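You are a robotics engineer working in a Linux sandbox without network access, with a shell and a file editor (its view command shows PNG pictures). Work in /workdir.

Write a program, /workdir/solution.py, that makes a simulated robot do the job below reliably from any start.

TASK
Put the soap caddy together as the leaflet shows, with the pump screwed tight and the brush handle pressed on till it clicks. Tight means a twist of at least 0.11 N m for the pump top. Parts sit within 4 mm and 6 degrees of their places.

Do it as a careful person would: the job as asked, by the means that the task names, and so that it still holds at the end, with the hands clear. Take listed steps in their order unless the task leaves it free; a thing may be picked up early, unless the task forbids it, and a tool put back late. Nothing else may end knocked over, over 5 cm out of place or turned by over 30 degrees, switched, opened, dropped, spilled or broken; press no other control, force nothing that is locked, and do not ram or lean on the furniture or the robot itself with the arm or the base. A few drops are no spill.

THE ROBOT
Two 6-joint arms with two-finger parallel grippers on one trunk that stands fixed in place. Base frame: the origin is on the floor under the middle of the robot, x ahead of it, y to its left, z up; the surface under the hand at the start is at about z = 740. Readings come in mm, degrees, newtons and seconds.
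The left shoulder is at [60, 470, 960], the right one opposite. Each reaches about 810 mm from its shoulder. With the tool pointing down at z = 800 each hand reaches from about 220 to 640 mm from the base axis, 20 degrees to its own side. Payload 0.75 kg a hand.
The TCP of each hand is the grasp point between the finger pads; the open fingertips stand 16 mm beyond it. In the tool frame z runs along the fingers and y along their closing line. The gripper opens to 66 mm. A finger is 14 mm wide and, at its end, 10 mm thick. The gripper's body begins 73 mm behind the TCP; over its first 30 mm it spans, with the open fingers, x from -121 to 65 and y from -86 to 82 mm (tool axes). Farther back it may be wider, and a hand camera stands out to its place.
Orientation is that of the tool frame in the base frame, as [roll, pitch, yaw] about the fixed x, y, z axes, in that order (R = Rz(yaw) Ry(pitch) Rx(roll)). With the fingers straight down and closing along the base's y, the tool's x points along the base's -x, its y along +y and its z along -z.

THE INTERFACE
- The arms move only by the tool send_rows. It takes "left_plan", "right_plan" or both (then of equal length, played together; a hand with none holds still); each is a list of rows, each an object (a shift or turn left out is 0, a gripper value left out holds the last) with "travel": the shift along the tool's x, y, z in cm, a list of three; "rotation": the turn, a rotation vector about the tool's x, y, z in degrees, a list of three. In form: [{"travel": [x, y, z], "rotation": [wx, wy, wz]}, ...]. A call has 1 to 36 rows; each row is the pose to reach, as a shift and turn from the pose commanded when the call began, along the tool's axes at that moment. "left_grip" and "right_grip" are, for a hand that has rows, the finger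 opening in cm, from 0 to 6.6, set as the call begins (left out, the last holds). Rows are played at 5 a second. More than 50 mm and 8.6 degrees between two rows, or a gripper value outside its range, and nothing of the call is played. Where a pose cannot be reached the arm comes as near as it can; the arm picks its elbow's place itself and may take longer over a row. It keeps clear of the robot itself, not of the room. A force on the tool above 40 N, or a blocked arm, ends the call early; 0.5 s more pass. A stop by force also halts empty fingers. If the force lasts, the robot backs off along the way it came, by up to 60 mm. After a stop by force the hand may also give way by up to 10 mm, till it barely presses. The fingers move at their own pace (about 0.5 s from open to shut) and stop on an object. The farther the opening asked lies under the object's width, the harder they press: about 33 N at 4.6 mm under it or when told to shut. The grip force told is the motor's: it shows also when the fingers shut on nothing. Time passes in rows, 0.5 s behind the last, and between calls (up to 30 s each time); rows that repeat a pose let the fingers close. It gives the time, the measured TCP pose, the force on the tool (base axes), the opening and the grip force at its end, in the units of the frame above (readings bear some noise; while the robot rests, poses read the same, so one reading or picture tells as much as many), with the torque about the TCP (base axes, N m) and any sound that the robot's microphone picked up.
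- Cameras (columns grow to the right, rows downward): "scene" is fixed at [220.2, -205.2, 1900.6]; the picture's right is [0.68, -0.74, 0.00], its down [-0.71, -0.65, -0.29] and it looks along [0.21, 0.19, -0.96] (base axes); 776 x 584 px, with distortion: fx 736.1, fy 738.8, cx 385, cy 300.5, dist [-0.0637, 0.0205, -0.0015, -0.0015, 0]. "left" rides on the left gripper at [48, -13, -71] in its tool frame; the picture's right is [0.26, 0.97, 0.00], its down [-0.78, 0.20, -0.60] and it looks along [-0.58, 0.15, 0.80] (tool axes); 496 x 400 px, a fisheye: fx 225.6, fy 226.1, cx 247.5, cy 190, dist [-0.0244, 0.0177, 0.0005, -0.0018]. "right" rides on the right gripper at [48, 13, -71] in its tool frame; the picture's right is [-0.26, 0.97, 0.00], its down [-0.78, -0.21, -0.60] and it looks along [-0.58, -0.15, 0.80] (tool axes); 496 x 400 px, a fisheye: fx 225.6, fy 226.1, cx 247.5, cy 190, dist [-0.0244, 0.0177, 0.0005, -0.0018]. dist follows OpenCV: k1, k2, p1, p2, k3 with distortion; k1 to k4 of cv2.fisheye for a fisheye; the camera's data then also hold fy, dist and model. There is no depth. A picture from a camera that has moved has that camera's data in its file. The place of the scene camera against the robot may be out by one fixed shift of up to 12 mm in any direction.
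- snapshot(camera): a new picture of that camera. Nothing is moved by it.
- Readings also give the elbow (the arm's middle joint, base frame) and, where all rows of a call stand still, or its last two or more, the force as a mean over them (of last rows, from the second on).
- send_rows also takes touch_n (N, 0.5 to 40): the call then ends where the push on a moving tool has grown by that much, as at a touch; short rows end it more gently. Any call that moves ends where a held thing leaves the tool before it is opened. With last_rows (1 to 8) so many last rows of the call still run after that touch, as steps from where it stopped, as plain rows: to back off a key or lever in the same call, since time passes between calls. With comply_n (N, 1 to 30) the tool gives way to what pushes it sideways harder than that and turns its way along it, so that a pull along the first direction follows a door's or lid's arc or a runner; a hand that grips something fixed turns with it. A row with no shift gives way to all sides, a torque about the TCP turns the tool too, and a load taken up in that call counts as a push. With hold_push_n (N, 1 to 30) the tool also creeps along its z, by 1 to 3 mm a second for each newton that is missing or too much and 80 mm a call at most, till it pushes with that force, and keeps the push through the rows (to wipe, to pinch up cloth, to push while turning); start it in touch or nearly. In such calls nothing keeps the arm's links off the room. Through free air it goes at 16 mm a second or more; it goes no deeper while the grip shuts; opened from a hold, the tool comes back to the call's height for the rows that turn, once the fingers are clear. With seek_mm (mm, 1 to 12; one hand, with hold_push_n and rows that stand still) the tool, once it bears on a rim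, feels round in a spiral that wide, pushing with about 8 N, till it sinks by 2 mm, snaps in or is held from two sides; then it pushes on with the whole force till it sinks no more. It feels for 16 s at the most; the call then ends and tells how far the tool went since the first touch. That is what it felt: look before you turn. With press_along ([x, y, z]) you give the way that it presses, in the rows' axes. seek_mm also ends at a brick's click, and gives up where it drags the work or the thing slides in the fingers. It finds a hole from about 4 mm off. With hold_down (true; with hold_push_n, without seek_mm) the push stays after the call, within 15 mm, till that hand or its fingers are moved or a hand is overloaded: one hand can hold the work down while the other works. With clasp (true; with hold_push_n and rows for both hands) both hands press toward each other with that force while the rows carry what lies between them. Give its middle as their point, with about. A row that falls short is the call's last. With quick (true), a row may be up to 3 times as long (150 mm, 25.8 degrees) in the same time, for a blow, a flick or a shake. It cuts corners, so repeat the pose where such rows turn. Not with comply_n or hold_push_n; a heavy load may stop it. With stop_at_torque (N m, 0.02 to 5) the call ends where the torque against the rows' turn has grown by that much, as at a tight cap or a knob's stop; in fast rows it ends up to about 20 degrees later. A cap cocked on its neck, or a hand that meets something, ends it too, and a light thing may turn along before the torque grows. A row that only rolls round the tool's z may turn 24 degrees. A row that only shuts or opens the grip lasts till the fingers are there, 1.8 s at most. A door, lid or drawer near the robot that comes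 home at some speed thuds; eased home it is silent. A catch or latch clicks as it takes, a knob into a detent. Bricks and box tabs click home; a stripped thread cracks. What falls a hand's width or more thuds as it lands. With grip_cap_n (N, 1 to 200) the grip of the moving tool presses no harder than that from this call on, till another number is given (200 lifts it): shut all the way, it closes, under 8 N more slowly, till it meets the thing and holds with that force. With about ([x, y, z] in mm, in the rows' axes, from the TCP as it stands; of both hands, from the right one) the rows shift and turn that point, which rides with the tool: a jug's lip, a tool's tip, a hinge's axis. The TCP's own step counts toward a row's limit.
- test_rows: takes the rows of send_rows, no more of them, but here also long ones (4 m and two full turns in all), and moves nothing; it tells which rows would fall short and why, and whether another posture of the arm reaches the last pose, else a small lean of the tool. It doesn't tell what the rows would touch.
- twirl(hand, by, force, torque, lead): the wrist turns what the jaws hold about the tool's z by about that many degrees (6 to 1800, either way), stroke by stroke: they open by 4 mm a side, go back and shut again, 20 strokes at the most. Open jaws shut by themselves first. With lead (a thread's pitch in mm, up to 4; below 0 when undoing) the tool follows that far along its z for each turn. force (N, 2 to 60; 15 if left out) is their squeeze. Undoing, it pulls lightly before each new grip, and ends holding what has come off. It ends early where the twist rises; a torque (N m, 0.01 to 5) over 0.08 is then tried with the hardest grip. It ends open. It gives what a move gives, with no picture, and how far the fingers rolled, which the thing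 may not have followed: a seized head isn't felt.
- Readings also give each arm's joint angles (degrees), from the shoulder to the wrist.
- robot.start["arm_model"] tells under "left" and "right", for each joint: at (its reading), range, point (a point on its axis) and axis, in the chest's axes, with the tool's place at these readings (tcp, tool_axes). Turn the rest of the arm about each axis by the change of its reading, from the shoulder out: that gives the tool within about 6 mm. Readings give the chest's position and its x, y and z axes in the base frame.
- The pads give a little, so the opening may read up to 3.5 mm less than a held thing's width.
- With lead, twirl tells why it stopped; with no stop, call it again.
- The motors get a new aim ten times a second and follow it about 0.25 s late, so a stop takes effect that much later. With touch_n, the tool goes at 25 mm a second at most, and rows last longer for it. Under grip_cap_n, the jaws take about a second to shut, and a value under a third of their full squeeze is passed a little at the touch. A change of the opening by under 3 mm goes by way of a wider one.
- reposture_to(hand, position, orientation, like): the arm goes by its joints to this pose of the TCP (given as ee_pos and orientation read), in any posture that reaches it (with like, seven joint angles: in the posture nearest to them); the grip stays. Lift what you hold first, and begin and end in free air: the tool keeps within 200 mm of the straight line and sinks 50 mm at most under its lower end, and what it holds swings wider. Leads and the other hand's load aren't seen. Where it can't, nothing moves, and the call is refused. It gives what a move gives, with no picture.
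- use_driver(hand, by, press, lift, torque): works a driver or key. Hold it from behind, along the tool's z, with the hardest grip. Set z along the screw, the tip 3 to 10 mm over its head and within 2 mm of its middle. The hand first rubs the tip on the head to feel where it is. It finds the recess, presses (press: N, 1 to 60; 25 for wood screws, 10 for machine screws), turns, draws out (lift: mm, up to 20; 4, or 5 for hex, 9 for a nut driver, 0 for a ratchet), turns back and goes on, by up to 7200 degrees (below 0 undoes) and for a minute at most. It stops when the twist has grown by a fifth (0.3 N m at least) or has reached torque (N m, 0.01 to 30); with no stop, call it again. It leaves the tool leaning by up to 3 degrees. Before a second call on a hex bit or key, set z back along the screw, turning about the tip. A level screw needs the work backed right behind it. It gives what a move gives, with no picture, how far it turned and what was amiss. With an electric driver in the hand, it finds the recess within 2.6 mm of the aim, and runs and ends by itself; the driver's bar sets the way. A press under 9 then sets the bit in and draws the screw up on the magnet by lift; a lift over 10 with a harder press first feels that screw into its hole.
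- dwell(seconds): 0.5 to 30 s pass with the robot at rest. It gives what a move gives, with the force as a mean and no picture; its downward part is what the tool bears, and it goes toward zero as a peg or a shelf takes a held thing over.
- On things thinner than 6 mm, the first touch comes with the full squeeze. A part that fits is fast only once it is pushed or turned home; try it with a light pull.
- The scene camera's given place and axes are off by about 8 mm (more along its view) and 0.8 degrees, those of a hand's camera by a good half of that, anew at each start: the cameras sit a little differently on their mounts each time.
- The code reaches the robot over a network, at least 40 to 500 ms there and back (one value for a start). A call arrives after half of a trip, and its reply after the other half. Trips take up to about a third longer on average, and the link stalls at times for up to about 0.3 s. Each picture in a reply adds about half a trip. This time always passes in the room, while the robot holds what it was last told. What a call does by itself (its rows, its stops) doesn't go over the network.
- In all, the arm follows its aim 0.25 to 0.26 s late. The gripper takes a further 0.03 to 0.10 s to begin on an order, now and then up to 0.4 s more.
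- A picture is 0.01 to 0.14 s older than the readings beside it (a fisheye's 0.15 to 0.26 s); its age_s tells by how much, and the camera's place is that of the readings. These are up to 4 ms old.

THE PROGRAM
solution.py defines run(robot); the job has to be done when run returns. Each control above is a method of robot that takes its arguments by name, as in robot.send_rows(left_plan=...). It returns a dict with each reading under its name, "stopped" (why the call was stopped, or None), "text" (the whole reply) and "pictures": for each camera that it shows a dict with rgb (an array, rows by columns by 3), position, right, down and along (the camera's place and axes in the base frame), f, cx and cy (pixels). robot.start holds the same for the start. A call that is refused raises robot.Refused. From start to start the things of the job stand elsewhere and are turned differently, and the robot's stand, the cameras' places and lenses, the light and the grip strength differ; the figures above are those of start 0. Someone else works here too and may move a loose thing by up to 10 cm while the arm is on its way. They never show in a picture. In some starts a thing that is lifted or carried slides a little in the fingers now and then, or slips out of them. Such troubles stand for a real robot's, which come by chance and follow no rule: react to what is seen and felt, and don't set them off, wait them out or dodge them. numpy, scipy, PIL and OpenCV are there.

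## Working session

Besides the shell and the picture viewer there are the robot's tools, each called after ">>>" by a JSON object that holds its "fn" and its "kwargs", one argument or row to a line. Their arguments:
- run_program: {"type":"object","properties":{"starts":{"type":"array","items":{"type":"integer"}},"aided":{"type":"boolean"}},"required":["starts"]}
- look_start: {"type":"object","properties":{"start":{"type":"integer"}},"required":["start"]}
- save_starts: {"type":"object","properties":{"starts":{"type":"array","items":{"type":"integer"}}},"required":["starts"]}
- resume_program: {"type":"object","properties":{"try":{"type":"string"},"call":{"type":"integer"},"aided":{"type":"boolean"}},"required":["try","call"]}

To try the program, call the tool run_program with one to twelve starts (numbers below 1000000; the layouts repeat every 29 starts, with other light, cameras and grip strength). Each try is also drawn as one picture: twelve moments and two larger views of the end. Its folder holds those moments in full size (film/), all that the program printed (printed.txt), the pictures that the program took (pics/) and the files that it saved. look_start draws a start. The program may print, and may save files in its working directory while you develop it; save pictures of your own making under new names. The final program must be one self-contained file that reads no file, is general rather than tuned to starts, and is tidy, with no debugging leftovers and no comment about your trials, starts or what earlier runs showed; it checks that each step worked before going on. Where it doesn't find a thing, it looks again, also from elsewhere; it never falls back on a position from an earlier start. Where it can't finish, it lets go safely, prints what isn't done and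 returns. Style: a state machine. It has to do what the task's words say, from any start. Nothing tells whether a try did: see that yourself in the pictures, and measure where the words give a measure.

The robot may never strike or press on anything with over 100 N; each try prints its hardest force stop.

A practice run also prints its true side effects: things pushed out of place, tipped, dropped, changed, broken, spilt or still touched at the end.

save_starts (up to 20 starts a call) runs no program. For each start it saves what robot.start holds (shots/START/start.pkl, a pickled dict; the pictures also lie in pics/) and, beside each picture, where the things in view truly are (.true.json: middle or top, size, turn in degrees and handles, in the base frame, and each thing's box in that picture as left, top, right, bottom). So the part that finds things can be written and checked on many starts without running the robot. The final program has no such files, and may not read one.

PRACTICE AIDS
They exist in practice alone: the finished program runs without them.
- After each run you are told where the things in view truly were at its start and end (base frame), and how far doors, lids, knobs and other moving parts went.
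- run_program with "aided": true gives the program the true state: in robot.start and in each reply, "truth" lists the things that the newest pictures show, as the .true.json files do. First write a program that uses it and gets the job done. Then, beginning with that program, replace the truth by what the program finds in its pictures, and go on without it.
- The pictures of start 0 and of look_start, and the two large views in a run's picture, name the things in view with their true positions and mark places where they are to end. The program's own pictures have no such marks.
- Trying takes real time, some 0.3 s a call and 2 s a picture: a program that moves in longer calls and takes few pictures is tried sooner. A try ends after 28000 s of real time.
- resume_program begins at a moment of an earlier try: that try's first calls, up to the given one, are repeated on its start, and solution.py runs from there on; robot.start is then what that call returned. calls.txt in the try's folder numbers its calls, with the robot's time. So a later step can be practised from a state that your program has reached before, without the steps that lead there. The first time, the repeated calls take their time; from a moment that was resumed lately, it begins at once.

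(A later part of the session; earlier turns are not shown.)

```bash
cd /workdir; cat src/a_*.py src/b_*.py src/c_*.py
```

```text
"""Assembles the soap caddy with two arms.

One estimate (World) holds the pose of every part and the errors of the arms and cameras; each picture
refines it by fitting the parts' edges. The job itself is the state machine in Job.
Lengths are in mm, angles in degrees, poses are 4 x 4 matrices.
"""
import functools
import heapq
import itertools
from typing import NamedTuple

import cv2
import numpy as np
from scipy.ndimage import gaussian_filter
from scipy.spatial import ConvexHull
from scipy.spatial.transform import Rotation

TABLE = 740.0
HANDS = ("left", "right")
I3, I4 = np.eye(3), np.eye(4)
UP = np.array([0.0, 0.0, 1.0])
DOWN = np.diag([-1.0, 1.0, -1.0])


# ---------------------------------------------------------------- geometry

def rot(axis, angle):
    c, s = np.cos(np.radians(angle)), np.sin(np.radians(angle))
    i, j = (axis + 1) % 3, (axis + 2) % 3
    R = np.eye(3)
    R[i, i], R[i, j], R[j, i], R[j, j] = c, -s, s, c
    return R


def rot_x(angle):
    return rot(0, angle)


def rot_y(angle):
    return rot(1, angle)


def rot_z(angle):
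    return rot(2, angle)


def from_vector(w):
    return cv2.Rodrigues(np.radians(np.asarray(w, float)))[0]


def to_vector(R):
    return Rotation.from_matrix(R).as_rotvec(degrees=True)


def pose(p=(0, 0, 0), R=I3):
    M = np.eye(4)
    M[:3, :3], M[:3, 3] = R, p
    return M


def inv(M):
    return pose(-M[:3, :3].T @ M[:3, 3], M[:3, :3].T)


def apply(M, P):
    return np.asarray(P, float) @ M[:3, :3].T + M[:3, 3]


def nudge(d):
    """The pose of a shift and a rotation vector (six numbers)."""
    return pose(d[:3], from_vector(d[3:]))


def between(A, B):
    """The six numbers that lead from pose A to pose B, in A's axes."""
    D = inv(A) @ B
    return np.r_[D[:3, 3], to_vector(D[:3, :3])]


def shifted(M, v):
    return pose(M[:3, 3] + v, M[:3, :3])


def norm(v):
    return np.linalg.norm(v, axis=-1)


def unit(v):
    return v / (norm(v)[..., None] + 1e-12)


def angle_of(a, b):
    return np.degrees(np.arccos(np.clip(unit(a) @ unit(b), -1, 1)))


def heading(v):
    return np.degrees(np.arctan2(v[1], v[0]))


def wrapped(angle, period=360):
    return (angle + period / 2) % period - period / 2


def aligning(a, b):
    """The shortest rotation that takes direction a to direction b."""
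    return from_vector(unit(np.cross(a, b)) * angle_of(a, b))


def project(cam, P):
    """Pixels of points given in the camera's frame."""
    x, y, z, k = P[..., 0], P[..., 1], P[..., 2], cam["dist"]
    if cam["model"] == "fisheye":
        r = np.hypot(x, y) + 1e-9
        t = np.arctan2(r, z)
        s = t * (1 + t**2 * (k[0] + t**2 * (k[1] + t**2 * (k[2] + t**2 * k[3])))) / r
        u, v = x * s, y * s
    else:
        x, y = x / z, y / z
        r2 = x * x + y * y
        s = 1 + r2 * (k[0] + r2 * (k[1] + r2 * k[4]))
        u = x * s + 2 * k[2] * x * y + k[3] * (r2 + 2 * x * x)
        v = y * s + k[2] * (r2 + 2 * y * y) + 2 * k[3] * x * y
    return np.stack([cam["f"] * u + cam["cx"], cam["fy"] * v + cam["cy"]], -1)


# ---------------------------------------------------------------- the arms' kinematics

SHOULDER = {"left": np.array([60.0, 470.0, 960.0]), "right": np.array([60.0, -470.0, 960.0])}
JOINT_SIGN = {"left": np.array([-1.0, 1, 1, -1, 1, -1]), "right": np.ones(6)}
UPPER, UPPER_BEND, FOREARM, HAND = 305.85, 11.227, 300.0, 199.7
JOINT_MIN = np.array([-170.0, -100, 25, -168, -100, -166])
JOINT_MAX = np.array([170.0, 68, 168, 168, 122, 166])


def arm_links(hand, q):
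    """The elbow, the wrist and the tool's pose at joint angles q."""
    base = rot_z(q[0])
    fore = base @ rot_y(q[1] + q[2])
    R = fore @ rot_z(q[3]) @ rot_y(q[4]) @ rot_z(q[5])
    elbow = SHOULDER[hand] + UPPER * (base @ rot_y(q[1] + UPPER_BEND))[:, 2]
    wrist = elbow + FOREARM * fore[:, 2]
    return elbow, wrist, pose(wrist + HAND * R[:, 2], R)


def forward(hand, q):
    return arm_links(hand, q)[2]


def inverse(hand, M, near=None):
    """Joint angles for a tool pose, with the wrist in the posture nearest to near; None if it is too far."""
    w = M[:3, 3] - HAND * M[:3, 2] - SHOULDER[hand]
    d = norm(w)
    if not 40 < d < UPPER + FOREARM - 0.01:
        return None
    bend = np.degrees(np.arccos((d * d - UPPER**2 - FOREARM**2) / (2 * UPPER * FOREARM)))
    lift = np.degrees(np.arccos((UPPER**2 + d * d - FOREARM**2) / (2 * UPPER * d)))
    q = [heading(w), np.degrees(np.arccos(w[2] / d)) - lift - UPPER_BEND, bend + UPPER_BEND]
    W = (rot_z(q[0]) @ rot_y(q[1] + q[2])).T @ M[:3, :3]
    wrist = np.array([heading(W[:, 2]), np.degrees(np.arccos(np.clip(W[2, 2], -1, 1))), heading(W[2] * [-1, 1, 0])])
    options = wrist, wrapped(wrist * [1, -1, 1] + [180, 0, 180])
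    if near is None:
        return np.r_[q, options[int(abs(wrist[0]) > 90)]]
    return np.r_[q, min((near[3:] + wrapped(v - near[3:]) for v in options), key=lambda v: norm(v - near[3:]))]


def jacobian(hand, q, point):
    """The shift of a point that rides with the tool, and the tool's turn, for a degree of each joint (base axes)."""
    elbow, wrist, M = arm_links(hand, q)
    across, fore = rot_z(q[0])[:, 1], rot_z(q[0]) @ rot_y(q[1] + q[2]) @ rot_z(q[3])
    axes = np.array([UP, across, across, fore[:, 2], fore[:, 1], M[:3, 2]])
    pivots = np.array([SHOULDER[hand], SHOULDER[hand], elbow, wrist, wrist, wrist])
    return np.c_[np.radians(np.cross(axes, point - pivots)), axes].T

from a_geo import *
# ---------------------------------------------------------------- shapes

GROUND, CREAM, BAMBOO, GREEN, BROWN, ORANGE, RED, WOOD, BRISTLE, STEEL, BLACK, WHITE, ROBOT = range(13)


class Shape:
    """A thing as convex solids, with the edges that a camera can find on it and the extra berth that it is given."""

    def __init__(self, berth=0.0):
        self.solids, self.edges, self.outlines, self.berth = [], [], [], berth

    def solid(self, material, corners):
        corners = np.array(corners, float)
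        planes = ConvexHull(corners).equations
        planes = planes[np.unique(np.round(planes, 3), axis=0, return_index=True)[1]]
        middle = (corners.min(0) + corners.max(0)) / 2
        self.solids.append((material, corners, planes, middle, norm(corners - middle).max()))

    def line(self, a, b, step=5.0):
        a, b = np.array(a, float), np.array(b, float)
        n = max(1, round(norm(b - a) / step))
        self.edges += [np.r_[a + (i + 0.5) / n * (b - a), (b - a) / n, 0] for i in range(n)]

    def box(self, material, a, b, step=5.0):
        corners = np.array(list(itertools.product(*zip(a, b))), float)
        self.solid(material, corners)
        for i, bit in itertools.product(range(8), (1, 2, 4)):
            if step and not i & bit:
                self.line(corners[i], corners[i | bit], step)

    def circle(self, r, z, M=I4, smooth=False):
        """A round edge; a smooth one shows only where it is part of the outline."""
        n = int(12 + 0.8 * r)
        for a in np.arange(n) * 2 * np.pi / n:
            along = np.array([-np.sin(a), np.cos(a), 0]) * 2 * np.pi * r / n
            self.edges.append(np.r_[apply(M, [r * np.cos(a), r * np.sin(a), z]), M[:3, :3] @ along, smooth])

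    def turned(self, material, profile, M=I4, step=4.0):
        """A convex body of revolution about M's z through the profile's (radius, height) pairs."""
        a = np.arange(20) * np.pi / 10
        self.solid(material, apply(M, np.vstack([np.c_[r * np.cos(a), r * np.sin(a), z + 0 * a] for r, z in profile])))
        for (r0, z0), (r1, z1) in zip(profile, profile[1:]):
            length = np.hypot(r1 - r0, z1 - z0)
            n = max(1, round(length / step)) if step else 0
            for f in (np.arange(n) + 0.5) / max(n, 1):
                self.outlines.append(np.r_[M[:3].T.ravel(), r0 + f * (r1 - r0), z0 + f * (z1 - z0), (r1 - r0) / (z1 - z0), length / n])

    def done(self):
        self.edges, self.outlines = np.reshape(self.edges, (-1, 7)), np.reshape(self.outlines, (-1, 16))
        self.corners = np.vstack([s[1] for s in self.solids])
        self.low, self.high = self.corners.min(0), self.corners.max(0)
        self.middle = (self.low + self.high) / 2
        self.radius = norm(self.corners - self.middle).max()
        self.planes = np.vstack([s[2] for s in self.solids])
        self.firsts = np.cumsum([0] + [len(s[2]) for s in self.solids[:-1]])
        return self

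    def points(self):
        """Points along the edges of the solids, the farther apart the wider the berth."""
        step, points = 3.5 + self.berth, [self.corners]
        for _, corners, *_ in self.solids:
            hull = ConvexHull(corners)
            for face, (simplex, neighbours) in enumerate(zip(hull.simplices, hull.neighbors)):
                for i, other in enumerate(neighbours):
                    if other > face and hull.equations[face, :3] @ hull.equations[other, :3] < 0.9999:
                        a, b = corners[np.delete(simplex, i)]
                        points.append(np.linspace(a, b, 2 + int(norm(b - a) / step)))
        points = np.vstack(points)
        return points[np.unique(np.round(points / (0.7 * step)), axis=0, return_index=True)[1]]

    def skin(self):
        """Points just under the surface, each followed by its material."""
        random, points = np.random.default_rng(0), []
        hulls = [ConvexHull(s[1]) for s in self.solids]
        total = sum(hull.area**0.7 for hull in hulls)
        for (material, corners, *_), hull in zip(self.solids, hulls):
            faces = corners[hull.simplices]
            area = norm(np.cross(faces[:, 1] - faces[:, 0], faces[:, 2] - faces[:, 0]))
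            k = random.choice(len(faces), int(240 * hull.area**0.7 / total), p=area / area.sum())
            on = np.einsum("nk,nkj->nj", random.dirichlet([0.6] * 3, len(k)), faces[k])
            points.append(np.c_[on - hull.equations[k, :3], np.full(len(k), material)])
        return np.vstack(points)

    def samples(self, eye):
        """Points on the edges and on the round outlines seen from eye, the stretch each stands for, and which are smooth."""
        points, stretches = [self.edges[:, :3]], [self.edges[:, 3:6]]
        axes, origin = self.outlines[:, :9].reshape(-1, 3, 3), self.outlines[:, 9:12]
        r, z, slope, length = self.outlines[:, 12:].T
        c = np.einsum("nij,nj->ni", axes, eye - origin)
        cos = (r - slope * (z - c[:, 2])) / (np.hypot(c[:, 0], c[:, 1]) + 1e-9)
        there = np.abs(cos) < 0.97
        for side in (-1, 1):
            a = np.arctan2(c[:, 1], c[:, 0]) + side * np.arccos(np.clip(cos, -1, 1))
            point = np.c_[r * np.cos(a), r * np.sin(a), z]
            along = unit(np.c_[slope * np.cos(a), slope * np.sin(a), 1 + 0 * a]) * length[:, None]
            points.append((np.einsum("nij,ni->nj", axes, point) + origin)[there])
            stretches.append(np.einsum("nij,ni->nj", axes, along)[there])
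        points = np.vstack(points)
        return points, np.vstack(stretches), np.r_[self.edges[:, 6], np.zeros(len(points) - len(self.edges))] > 0

    def cast(self, eye, rays):
        """How far unit rays from eye go till they meet the shape, and the material there. Solids of GROUND don't show."""
        far, what = np.full(len(rays), np.inf), np.zeros(len(rays), int)
        for material, _, planes, middle, radius in (s for s in self.solids if s[0] != GROUND):
            v = middle - eye
            k = np.flatnonzero(v @ v - np.maximum(rays @ v, 0) ** 2 < radius**2)
            rate = rays[k] @ planes[:, :3].T
            t = -(planes[:, :3] @ eye + planes[:, 3]) / np.where(rate == 0, 1e-12, rate)
            enter, leave = np.where(rate < 0, t, 0).max(1), np.where(rate >= 0, t, np.inf).min(1)
            hit = (enter < leave) & (enter < far[k])
            far[k[hit]], what[k[hit]] = enter[hit], material
        return far, what

    def distances(self, points):
        """A lower bound of each point's distance from the shape, below zero inside."""
        return np.maximum.reduceat(self.planes[:, :3] @ points.T + self.planes[:, 3:], self.firsts).min(0)

    def gap(self, points, limit):
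        """The least of those distances, and limit at the most."""
        return self.distances(points[(np.abs(points - self.middle) < self.high - self.middle + limit).all(1)]).min(initial=limit)


SIDES = (-1, 1)
CELL_Y, DISH_FLOOR, SOCKET_X, SOCKET_Y, SOCKET_TOP = -13.9, 10.0, 80.2, 37.2, 36.0
SLOT_X, CELL_X, RAIL_BAR = 41.1, 70.6, 135.2


def dish_shape():
    s = Shape()
    s.box(CREAM, (-113, -52, 0), (113, 52, 8))
    for u in SIDES:
        s.box(CREAM, (u * 101.2, CELL_Y - 35.5, 8), (u * 108.1, CELL_Y + 35.5, 26.9), 0)
        for x, y in ((101.2, 30.2), (108.1, 35.5)):
            s.line((u * x, CELL_Y - y, 26.9), (u * x, CELL_Y + y, 26.9))
            for v in SIDES:
                s.line((u * 23.3, CELL_Y + v * y, 26.9), (u * x, CELL_Y + v * y, 26.9))
                s.line((u * 23.3, CELL_Y + v * y, 8), (u * 23.3, CELL_Y + v * y, 26.9))
        for v in SIDES:
            s.box(CREAM, (u * 23.3, CELL_Y + v * 30.2, 8), (u * 108.1, CELL_Y + v * 35.5, 26.9), 0)
        socket = pose((u * SOCKET_X, SOCKET_Y, 0))
        s.turned(CREAM, [(10.4, 8), (10.4, SOCKET_TOP)], socket)
        s.circle(10.4, SOCKET_TOP, socket)
        s.circle(6.2, SOCKET_TOP, socket)
    return s.done()


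def grid_shape():
    s = Shape()
    s.box(BAMBOO, (-100, -28.9, 0), (100, 28.9, 8))
    return s.done()


def frame_shape():
    s = Shape()
    for u in SIDES:
        s.box(GREEN, (-100, u * 26.3, 0), (100, u * 28.9, 60), 0)
        s.box(GREEN, (u * 97.5, -28.9, 0), (u * 100, 28.9, 60), 0)
        for z, (x, y) in itertools.product((0, 60), ((100, 28.9), (97.5, 26.3))):
            s.line((-x, u * y, z), (x, u * y, z))
            s.line((u * x, -y, z), (u * x, y, z))
        for v in SIDES:
            s.line((u * 100, v * 28.9, 0), (u * 100, v * 28.9, 60))
            for w in SIDES:
                s.box(GREEN, (u * SLOT_X + w * 3.3, v * 22.8, 0), (u * SLOT_X + w * 5.7, v * 26.3, 59.2), 0)
                s.line((u * SLOT_X + w * 3.3, v * 22.8, 59.2), (u * SLOT_X + w * 3.3, v * 26.3, 59.2))
    return s.done()


def partition_shape():
    s = Shape()
    s.box(BAMBOO, (-2.5, -25.5, 0), (2.5, 25.5, 74), 4)
    return s.done()


STAND_SLOTS = (pose((-50.1, 0, 8)), pose((-5.0, 0, 8)))


def stand_shape():
    s = Shape()
    s.box(BROWN, (-70, -30, 0), (70, 30, 7.7))
    post = pose((46.3, 0, 0))
    s.turned(BROWN, [(10.5, 7.7), (10.5, 82)], post)
    s.circle(10.5, 82, post)
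    s.circle(4.6, 82, post)
    for slot, u in itertools.product(STAND_SLOTS, SIDES):
        s.box(BROWN, (slot[0, 3] + u * 3.3, -28, 7.7), (slot[0, 3] + u * 9.8, 28, 26), 0)
        s.line((slot[0, 3] + u * 9.8, -28, 26), (slot[0, 3] + u * 9.8, 28, 26))
    return s.done()


def bottle_shape():
    s = Shape()
    s.turned(ORANGE, [(24.3, 0), (24.3, 83), (12.6, 93.6)])
    s.turned(ORANGE, [(10.8, 93.6), (10.8, 110)])
    for r, z in ((24.3, 0), (10.8, 110), (8.3, 110)):
        s.circle(r, z)
    s.circle(24.3, 83, smooth=True)
    return s.done()


def head_shape():
    s = Shape()
    s.turned(BRISTLE, [(20.5, 0), (20.5, 21)], step=0)
    s.turned(WOOD, [(23.85, 21), (23.85, 30.1)])
    s.turned(STEEL, [(4.6, 30.1), (4.6, 42)])
    for r, z in ((23.85, 21), (23.85, 30.1), (4.6, 42)):
        s.circle(r, z)
    return s.done()


def handle_shape():
    s = Shape()
    s.turned(RED, [(13.5, 0), (13.5, 8), (12.9, 16), (12.1, 23)])
    s.turned(RED, [(12.1, 23), (15.3, 30), (19.4, 36), (19.8, 42), (19.8, 48), (15.8, 53), (9.2, 55)], step=2)
    s.circle(13.5, 0)
    for r, z in ((19.4, 36), (19.8, 48), (15.8, 53), (9.2, 55)):
        s.circle(r, z, smooth=True)
    return s.done()


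def rail_shape():
    s = Shape()
    bar = pose((0, 0, RAIL_BAR), rot_y(90))
    s.turned(WOOD, [(9, -56), (9, 56)], bar)
    for u in SIDES:
        leg = pose((u * SOCKET_X, 0, 0))
        s.turned(STEEL, [(3.8, 0), (3.8, RAIL_BAR - 12)], leg)
        s.turned(STEEL, [(3.8, u * 56), (3.8, u * 68)], bar)
        s.turned(STEEL, [(4, -9), (4, 9)], pose((u * 75.5, 0, RAIL_BAR - 4.7), rot_y(-45 * u)), 0)
        s.circle(3.8, 0, leg)
        s.circle(9, u * 56, bar)
    return s.done()


def pump_shape():
    s = Shape()
    s.turned(WHITE, [(2.5, 0), (2.5, 57.4)])
    s.turned(BLACK, [(14.75, 57.4), (14.75, 75)])
    s.turned(STEEL, [(4.6, 75), (4.6, 89.9)])
    s.turned(BLACK, [(10.6, 89.9), (10.6, 100.3)])
    s.box(BLACK, (-3.7, -35.3, 94), (3.7, -10, 100.3), 4)
    for r, z in ((2.5, 0), (14.75, 57.4), (14.75, 75), (10.6, 89.9), (10.6, 100.3)):
        s.circle(r, z)
    return s.done()


def leaflet_shape():
    s = Shape(berth=6)
    corners = [(-210, 0, 2.5), (210, 0, 2.5), (210, 147, 263.5), (-210, 147, 263.5)]
    s.solid(CREAM, corners + [(x, y + 3, z) for x, y, z in corners])
    for a, b in zip(corners, corners[1:] + corners[:1]):
        s.line(a, b, 12)
    drawings = {GREEN: ([(18, 238), (30, 246), (79, 229), (69, 206), (18, 222)], [(-62, 52), (5, 38), (-4, 24), (-62, 40)],
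                        [(3, 145), (68, 122), (59, 108), (3, 122)]),
                BAMBOO: ([(100, 22), (150, 22), (150, 51), (100, 51)], [(-90, 234), (-81, 242), (-19, 220), (-27, 211)]),
                RED: ([(158, 27), (178, 27), (178, 47), (158, 47)],)}
    for material, outlines in drawings.items():
        for outline in outlines:
            s.solid(material, [(x, 0.491 * up - proud, 2.5 + 0.871 * up) for x, up in outline for proud in (0, 1)])
    return s.done()


SHAPES = {"leaflet": leaflet_shape(), "dish": dish_shape(), "grid": grid_shape(), "frame": frame_shape(),
          "stand": stand_shape(), "partition 1": partition_shape(), "partition 2": partition_shape(), "bottle": bottle_shape(),
          "head": head_shape(), "handle": handle_shape(), "rail": rail_shape(), "pump": pump_shape()}
from b_shape import *
FINGER_TIP = np.array([(8.4, 0.7, 17.2), (-1.4, 0.1, 15.8), (-1.4, 2, 15.8)])
FINGER_WINDOW = np.array([(0.2, 2.8, -6.2), (-11.2, 5.7, -39.9)])
FINGER_KNEE = np.array([(19.3, 23.55, -36), (19.3, 5.6, -36), (-19.75, 5.2, -36), (-19.75, 22, -36)])
FINGER_ROOT = np.array([(x, y, z) for x, z in ((26, -55), (-25.5, -55), (21, -74), (-21, -74)) for y in (6.8, 27)])


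@functools.lru_cache(maxsize=None)
def finger_shape(opening):
    s = Shape()
    for u in SIDES:
        tip, knee, root, window = ((p + [0, opening / 2, 0]) * [1, u, 1] for p in (FINGER_TIP, FINGER_KNEE, FINGER_ROOT, FINGER_WINDOW))
        s.solid(ROBOT, np.r_[tip, knee])
        s.solid(ROBOT, np.r_[knee, root])
        s.box(GROUND, (-7.3, u * opening / 2, -12), (7.3, u * (opening / 2 + 9.5), 16.5), 0)
        s.line(0.75 * tip[0] + 0.25 * tip[1], 0.25 * tip[0] + 0.75 * tip[1], 1.5)
        s.line(0.97 * tip[1] + 0.03 * knee[2], knee[2], 2)
        s.line(0.3 * tip[0] + 0.7 * knee[0], 0.96 * tip[0] + 0.04 * knee[0], 2)
        s.line(*window, 2)
    return s.done()


def body_shape(side):
    """The gripper behind its fingers, with the lens on that side."""
    s = Shape(berth=5)
    s.box(ROBOT, (-21, -84, -104), (19, 84, -73), 0)
    s.box(ROBOT, (-38, -42, -116), (32, 42, -80), 0)
    s.box(ROBOT, (-121, -24, -152), (-68, 24, -96), 0)
    s.box(ROBOT, (-68, -22, -142), (-30, 22, -112), 0)
    s.box(ROBOT, (32, 0, -100), (65, 27 * side, -71), 0)
    s.turned(ROBOT, [(36, -HAND - 20), (36, -116)], step=0)
    return s.done()


def link_shape():
    s = Shape(berth=15)
    s.turned(ROBOT, [(38, -20), (38, 320)], step=0)
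    return s.done()


BODY, LINK = {"left": body_shape(-1), "right": body_shape(1)}, link_shape()


def arm_things(hand, q, opening):
    """Shape and pose of an arm's fingers, gripper, forearm and upper arm."""
    elbow, wrist, M = arm_links(hand, q)
    links = [(LINK, pose(a, rot_z(q[0]) @ rot_y(pitch))) for a, pitch in ((elbow, q[1] + q[2]), (SHOULDER[hand], q[1] + UPPER_BEND))]
    return [(finger_shape(round(4 * opening) / 4), M), (BODY[hand], M)] + links
```

```bash
cd /workdir; cat src/d_*.py
```

```text
from c_hand import *
# ---------------------------------------------------------------- pictures

# hue, its spread, then the ranges of saturation and of brightness against the mat's
COLOURS = {BAMBOO: (38, 9, 0.25, 1.1, 0.08, 9), GREEN: (115, 34, 0.17, 1.1, 0.08, 9), BROWN: (28, 8, 0.42, 1.1, 0.15, 1.7),
           ORANGE: (21, 7.5, 0.48, 1.1, 0.08, 9), RED: (5, 8, 0.35, 1.1, 0.08, 9), WOOD: (32, 8, 0.3, 0.9, 0.08, 9),
           BRISTLE: (42, 14, 0.2, 0.8, 0.2, 9)}
MAT = np.array([112.0, 121.0, 127.0])


def ramp(v, edge, width):
    return np.clip(0.5 + (v - edge) / width, 0, 1)


def likeness(raw, gain):
    """How well each pixel suits each material, from 0 to 1; gain balances the picture on the mat's colour."""
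    rgb = raw * gain.astype(np.float32)
    glare, blank = ramp(raw.max(2), 240, 24), ramp(raw.min(2), 232, 24)
    hue, saturation, value = cv2.split(cv2.cvtColor(rgb, cv2.COLOR_RGB2HSV))
    value = value / MAT.max()
    warmth = np.log((rgb[..., 0] + 8) / (rgb[..., 2] + 8))
    like = {m: ramp(-np.abs(wrapped(hue - h)), -1.4 * dh - 10 * glare, dh) * ramp(saturation, s0 * (1 - 0.4 * glare), 0.12) * ramp(-saturation, -s1, 0.12)
            * ramp(value, v0, 0.15) * ramp(-value, -v1, 0.4) for m, (h, dh, s0, s1, v0, v1) in COLOURS.items()}
    pale = ramp(-saturation, -0.3, 0.12)
    shaded = ramp(warmth, 0.1, 0.08) * ramp(-saturation, -0.42, 0.1) * ramp(-np.abs(hue - 40), -16, 10) * ramp(value, 0.38, 0.15) * ramp(-value, -1, 0.3)
    like[CREAM] = np.maximum(pale * np.maximum(ramp(warmth, 0.04, 0.1) * ramp(value, 0.8, 0.4), blank), shaded)
    like[WHITE] = np.maximum(pale * np.maximum(ramp(warmth, 0.0, 0.1) * ramp(value, 1.1, 0.3), blank), shaded)
    like[STEEL] = pale * np.maximum(ramp(warmth, -0.03, 0.08) * ramp(value, 0.35, 0.3), np.maximum(ramp(value, 1.45, 0.3), blank))
    like[BLACK] = like[ROBOT] = ramp(-value, -0.62, 0.25) * ramp(-saturation * np.maximum(value, 0.3), -0.14, 0.08)
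    like[GROUND] = 0 * value
    return np.stack([like[m] for m in range(len(like))], -1).astype(np.float32)


def sampled(image, uv):
    uv = uv.astype(np.float32)
    return cv2.remap(image, uv[..., 0], uv[..., 1], cv2.INTER_LINEAR, borderMode=cv2.BORDER_REPLICATE)


def in_sight(cam, P, margin=4):
    """Pixels of points in the camera's frame, and which of them the picture covers."""
    uv = project(cam, P)
    height, width = cam["rgb"].shape[:2]
    seen = (P[..., 2] > 0.3 * norm(P)) & (uv > margin).all(-1) & (uv < [width - 1 - margin, height - 1 - margin]).all(-1)
    if cam["model"] == "fisheye":
        seen &= norm(uv - [cam["cx"], cam["cy"]]) < width / 2 - 2 - margin
    return uv, seen


def cast_all(things, eye, rays):
    """How far rays from eye go among things (pairs of shape and pose), and the material that they meet."""
    far, what = np.full(len(rays), np.inf), np.zeros(len(rays), int)
    for shape, M in things:
        v = apply(M, shape.middle) - eye
        k = np.flatnonzero((v @ v - np.maximum(rays @ v, 0) ** 2 < shape.radius**2))
        if len(k):
            f, w = shape.cast(apply(inv(M), eye), rays[k] @ M[:3, :3])
            nearer = f < far[k]
            far[k[nearer]], what[k[nearer]] = f[nearer], w[nearer]
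    return far, what


class Edges:
    """The visible edge points of a shape in a picture, each with the picture's edges nearby that might be it."""

    def __init__(self, view, shape, M, things, reach):
        """M is the shape's pose and things are all that can hide it, in the camera's frame."""
        points, stretches, smooth = shape.samples(inv(M)[:3, 3])
        lever, P, along = points - shape.middle, apply(M, points), stretches @ M[:3, :3].T
        uv, seen = in_sight(view.cam, P)
        seen[seen] = cast_all(things, np.zeros(3), unit(P[seen]))[0] > norm(P[seen]) - 1.5
        lever, P, along, uv, smooth = lever[seen], P[seen], along[seen], uv[seen], smooth[seen]
        rate = np.stack([project(view.cam, P + 0.01 * e) - uv for e in I3], -1) / 0.01
        tangent = np.einsum("nij,nj->ni", rate, along)
        normal = unit(tangent)[:, ::-1] * [-1, 1]
        across = np.einsum("ni,nij->nj", normal, rate)
        pixel = across / norm(across)[:, None] ** 2
        sides = [cast_all(things, np.zeros(3), unit(P + u * 1.5 * pixel)) for u in SIDES]
        keep = (norm(tangent) > 0.5) & ~(smooth & (sides[0][1] == sides[1][1]))
        for far, what in sides:
            keep &= (far > norm(P) - 12) | ((what != ROBOT) & (far > norm(P) - 40))
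        push = (across @ M[:3, :3])[keep]
        self.rates = np.c_[push, np.radians(np.cross(lever[keep], push))]
        self.uv, self.normal = uv[keep], normal[keep]
        self.length = np.minimum(norm(tangent[keep]), 12.0)
        self.noise, self.leeway = np.hypot(0.3, 0.12 * norm(push)), np.hypot(0.75, 0.5 * norm(push))
        self.telling = self.length * np.where(sides[0][1] == sides[1][1], 0.3, 1.0)[keep]
        self.count = len(self.uv)
        if self.count:
            self._find(view, [what[keep] for _, what in sides], reach)

    def _find(self, view, materials, reach):
        d = np.arange(-2 * int(reach) - 6, 2 * int(reach) + 7) / 2
        line = self.uv[:, None] + d[None, :, None] * self.normal[:, None]
        side = (self.normal[:, ::-1] * [-1, 1])[:, None]
        strip = sum(sampled(view.rgb, line + o * side) for o in (-1, 0, 1)) / 3
        step = norm(strip[:, 2:] - strip[:, :-2]) / (strip[:, 1:-1].max(2) + 50)
        before, here, after = step[:, 2:-4], step[:, 3:-3], step[:, 4:-2]
        offset = d[4:-4] + 0.25 * (before - after) / np.minimum(before - 2 * here + after, -1e-6)
        score = ((here > before) & (here >= after)) * here**2 / (here**2 + 0.055**2)
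        col, row = np.moveaxis(np.clip(np.rint(line).astype(int), 0, np.array(view.rgb.shape[1::-1]) - 1), -1, 0)
        a, b = (m[:, None] for m in materials)
        low, high = (row[:, :-8], col[:, :-8]), (row[:, 8:], col[:, 8:])
        suits_a = np.where(a == GROUND, 1 - 0.6 * view.like[(*low, b)], view.like[(*low, a)])
        suits_b = np.where(b == GROUND, 1 - 0.6 * view.like[(*high, a)], view.like[(*high, b)])
        score = score * np.where(a == b, 0.1 + 0.7 * np.maximum(suits_a, suits_b), (0.2 + 0.8 * suits_a) * (0.2 + 0.8 * suits_b))
        best = np.argsort(-score, axis=1)[:, :5]
        self.score = np.take_along_axis(score, best, 1)
        self.offset = np.where(self.score > 0, np.take_along_axis(offset, best, 1), 99)

    def support(self, moves, blur):
        """For each move of the shape (six numbers), how well each candidate edge is met."""
        miss = self.offset - (moves @ self.rates.T)[..., None]
        return self.score * np.exp(-0.5 * (miss / np.hypot(blur, self.noise)[:, None]) ** 2)

    def share(self, move):
        """How much of the edges is met after a move, with leeway for the model's own errors."""
        miss = (self.offset - (self.rates @ move)[:, None]) / self.leeway[:, None]
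        return np.minimum((self.score * np.exp(-0.5 * miss**2)).max(1) / 0.25, 1) @ self.telling / self.telling.sum()

    def worth(self, moves, blur):
        return np.log(1 + self.support(moves, blur).max(-1) / 0.15) @ self.length / 12

    def settle(self, moves, mean, spread, blurs, trust):
        """Slides each move onto the edges under a prior; gives the moves and the information in the edges."""
        prior = np.linalg.inv(spread)
        for blur in blurs:
            met = self.support(moves, blur)
            sharp = met**2
            aim = (sharp * self.offset).sum(-1) / (sharp.sum(-1) + 1e-12)
            weight = met.max(-1) / (met.max(-1) + 0.15) * self.length * trust / (self.noise**2 + 0.25 * blur**2)
            information = np.einsum("kn,ni,nj->kij", weight, self.rates, self.rates)
            moves = np.linalg.solve(information + prior, ((weight * aim) @ self.rates + prior @ mean)[..., None])[..., 0]
        return moves, information


class View:
    """One picture with its colours balanced on the mat."""

    def __init__(self, camera, cam, eye, arms, gain):
        self.camera, self.cam, self.eye, self.arms = camera, cam, eye, arms
        ground = np.stack(np.meshgrid(np.arange(270.0, 620, 6), np.arange(-290.0, 300, 6), [TABLE]), -1).reshape(-1, 3)
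        uv, seen = in_sight(cam, apply(inv(eye), ground))
        rgb = cam["rgb"][uv[seen, 1].astype(int), uv[seen, 0].astype(int)] + 1.0
        tint = rgb / rgb.mean(1, keepdims=True) * gain / gain.mean() - MAT / MAT.mean()
        mat = (norm(tint) < 0.1) & (rgb.mean(1) > 55) & (rgb.mean(1) < 200)
        if mat.sum() > 200:
            cool = tint[:, 0] - tint[:, 2]
            mat &= cool < np.percentile(cool[mat], 25) + 0.06
            gain = MAT / np.median(rgb[mat], axis=0)
        self.gain = gain
        self.rgb = cam["rgb"].astype(np.float32)
        self.like = likeness(cv2.GaussianBlur(self.rgb, (0, 0), 0.6), gain)

    def discount(self, earlier, things):
        """Rules out the pixels that look as they did in an earlier picture of a fixed camera, but for where things lay then."""
        now, then = (cv2.GaussianBlur(view.rgb * view.gain.astype(np.float32), (0, 0), 1) for view in (self, earlier))
        same = ramp(-norm(now - then) / (then.max(2) + 30), -0.12, 0.08)
        covered = np.zeros(same.shape, np.uint8)
        for shape, M in things:
            cv2.fillConvexPoly(covered, cv2.convexHull(project(self.cam, apply(inv(self.eye) @ M, shape.corners)).astype(np.int32)), 1)
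        self.like *= (1 - same * (1 - cv2.dilate(covered, np.ones((9, 9)))))[..., None]

    def evidence(self, points, materials, things):
        """How much the picture speaks for (1) or against (-1) each of a part's materials at each point, and which points it shows."""
        P = apply(inv(self.eye), points)
        uv, seen = in_sight(self.cam, P, 1)
        col, row = np.rint(uv[seen]).astype(int).T
        first, which = np.unique(row // 2 * 1000 + col // 2, return_index=True, return_inverse=True)[1:]
        far, what = (a[which] for a in cast_all(things + self.arms, self.eye[:3, 3], unit(points[seen][first] - self.eye[:3, 3])))
        like = self.like[..., materials][row, col]
        taken = self.like[row, col, what] * (what != ROBOT)
        votes = np.zeros((len(points), len(materials)), np.float32)
        votes[seen] = np.maximum(like, 0.7 * like.max(1, keepdims=True)) * (2 - taken[:, None]) - 1
        seen[seen] = far > norm(P[seen]) - 2
        return votes * seen[:, None], seen

    def cover(self, shape, poses, things):
        """For each pose of a shape, how much of what it would cover in a hand's picture has its colours, less how much has not."""
        w = np.stack(np.meshgrid(*2 * [np.linspace(-1.1, 1.1, 64)]), -1).reshape(-1, 2)
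        rays = np.c_[unit(w) * np.sin(norm(w))[:, None], np.cos(norm(w))]
        uv, seen = in_sight(self.cam, rays)
        col, row = np.rint(uv[seen]).astype(int).T
        eye, rays = self.eye[:3, 3], rays[seen] @ self.eye[:3, :3].T
        behind, what = cast_all(things + self.arms, eye, rays)
        taken = self.like[row, col, what]
        casts = (cast_all([(shape, M)], eye, rays) for M in poses)
        return np.array([(self.like[row, col, material] * (2 - taken) - 1) @ (far < behind) for far, material in casts])

    def search(self, eye, group, blockers, poses, radius, cell=2.0):
        """Slides each of the poses over the table within radius, matching the colours of the group's silhouette.

        The group is a list of shapes with their poses against its first. Gives (score, pose) for each pose.
        """
        main = group[0][0]
        centre = apply(poses[0], main.middle)
        half = int((main.radius * 1.25 + 22) / cell)
        span = np.arange(-half - int(radius / cell), half + int(radius / cell) + 1) * cell
        plane = centre + np.stack(np.meshgrid(span, span, [0.0]), -1)[:, :, 0]
        uv, seen = in_sight(self.cam, apply(inv(eye), plane), 1)
        rays = plane[::3, ::3] - eye[:3, 3]
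        far, other = (a.reshape(rays.shape[:2]) for a in cast_all(blockers, eye[:3, 3], unit(rays).reshape(-1, 3)))
        free, other = (a.repeat(3, 0).repeat(3, 1)[:len(span), :len(span)] for a in (far > norm(rays), other))
        like = np.dstack([sampled(self.like[..., m], uv) for m in range(ROBOT + 1)])
        taken = np.take_along_axis(like, other[..., None], 2)[..., 0] * (other != ROBOT)
        materials = {s[0] for shape, _ in group for s in shape.solids}
        evidence = {m: (2 * like[..., m] * (1 - taken) - 1) * (seen & free) for m in materials}
        found = []
        for M in poses:
            labels = np.zeros((2 * half + 1, 2 * half + 1), np.uint8)
            solids = [(s[0], apply(M @ place, s[1]) - eye[:3, 3]) for shape, place in group for s in shape.solids]
            for material, v in sorted(solids, key=lambda s: -norm(s[1]).max()):
                flat = eye[:2, 3] + v[:, :2] * (centre[2] - eye[2, 3]) / np.minimum(v[:, 2:], -20) - centre[:2]
                cv2.fillConvexPoly(labels, cv2.convexHull(np.rint((flat / cell + half) * 16).astype(np.int32)), material, shift=4)
            score, total = 0, 1e-6
            for m in materials:
                inside = (labels == m).astype(np.float32)
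                band = cv2.dilate(inside, np.ones((9, 9))) * (labels == 0)
                weight = np.sqrt(inside.sum())
                template = weight * (inside / (inside.sum() + 1) - band / (band.sum() + 1))
                score, total = score + cv2.matchTemplate(evidence[m], template, cv2.TM_CCORR), total + 2 * weight
            _, best, _, at = cv2.minMaxLoc(score / total)
            found.append((best, shifted(M, [*((np.array(at) - len(score) // 2) * cell), 0])))
        return sorted(found, key=lambda f: -f[0])
```

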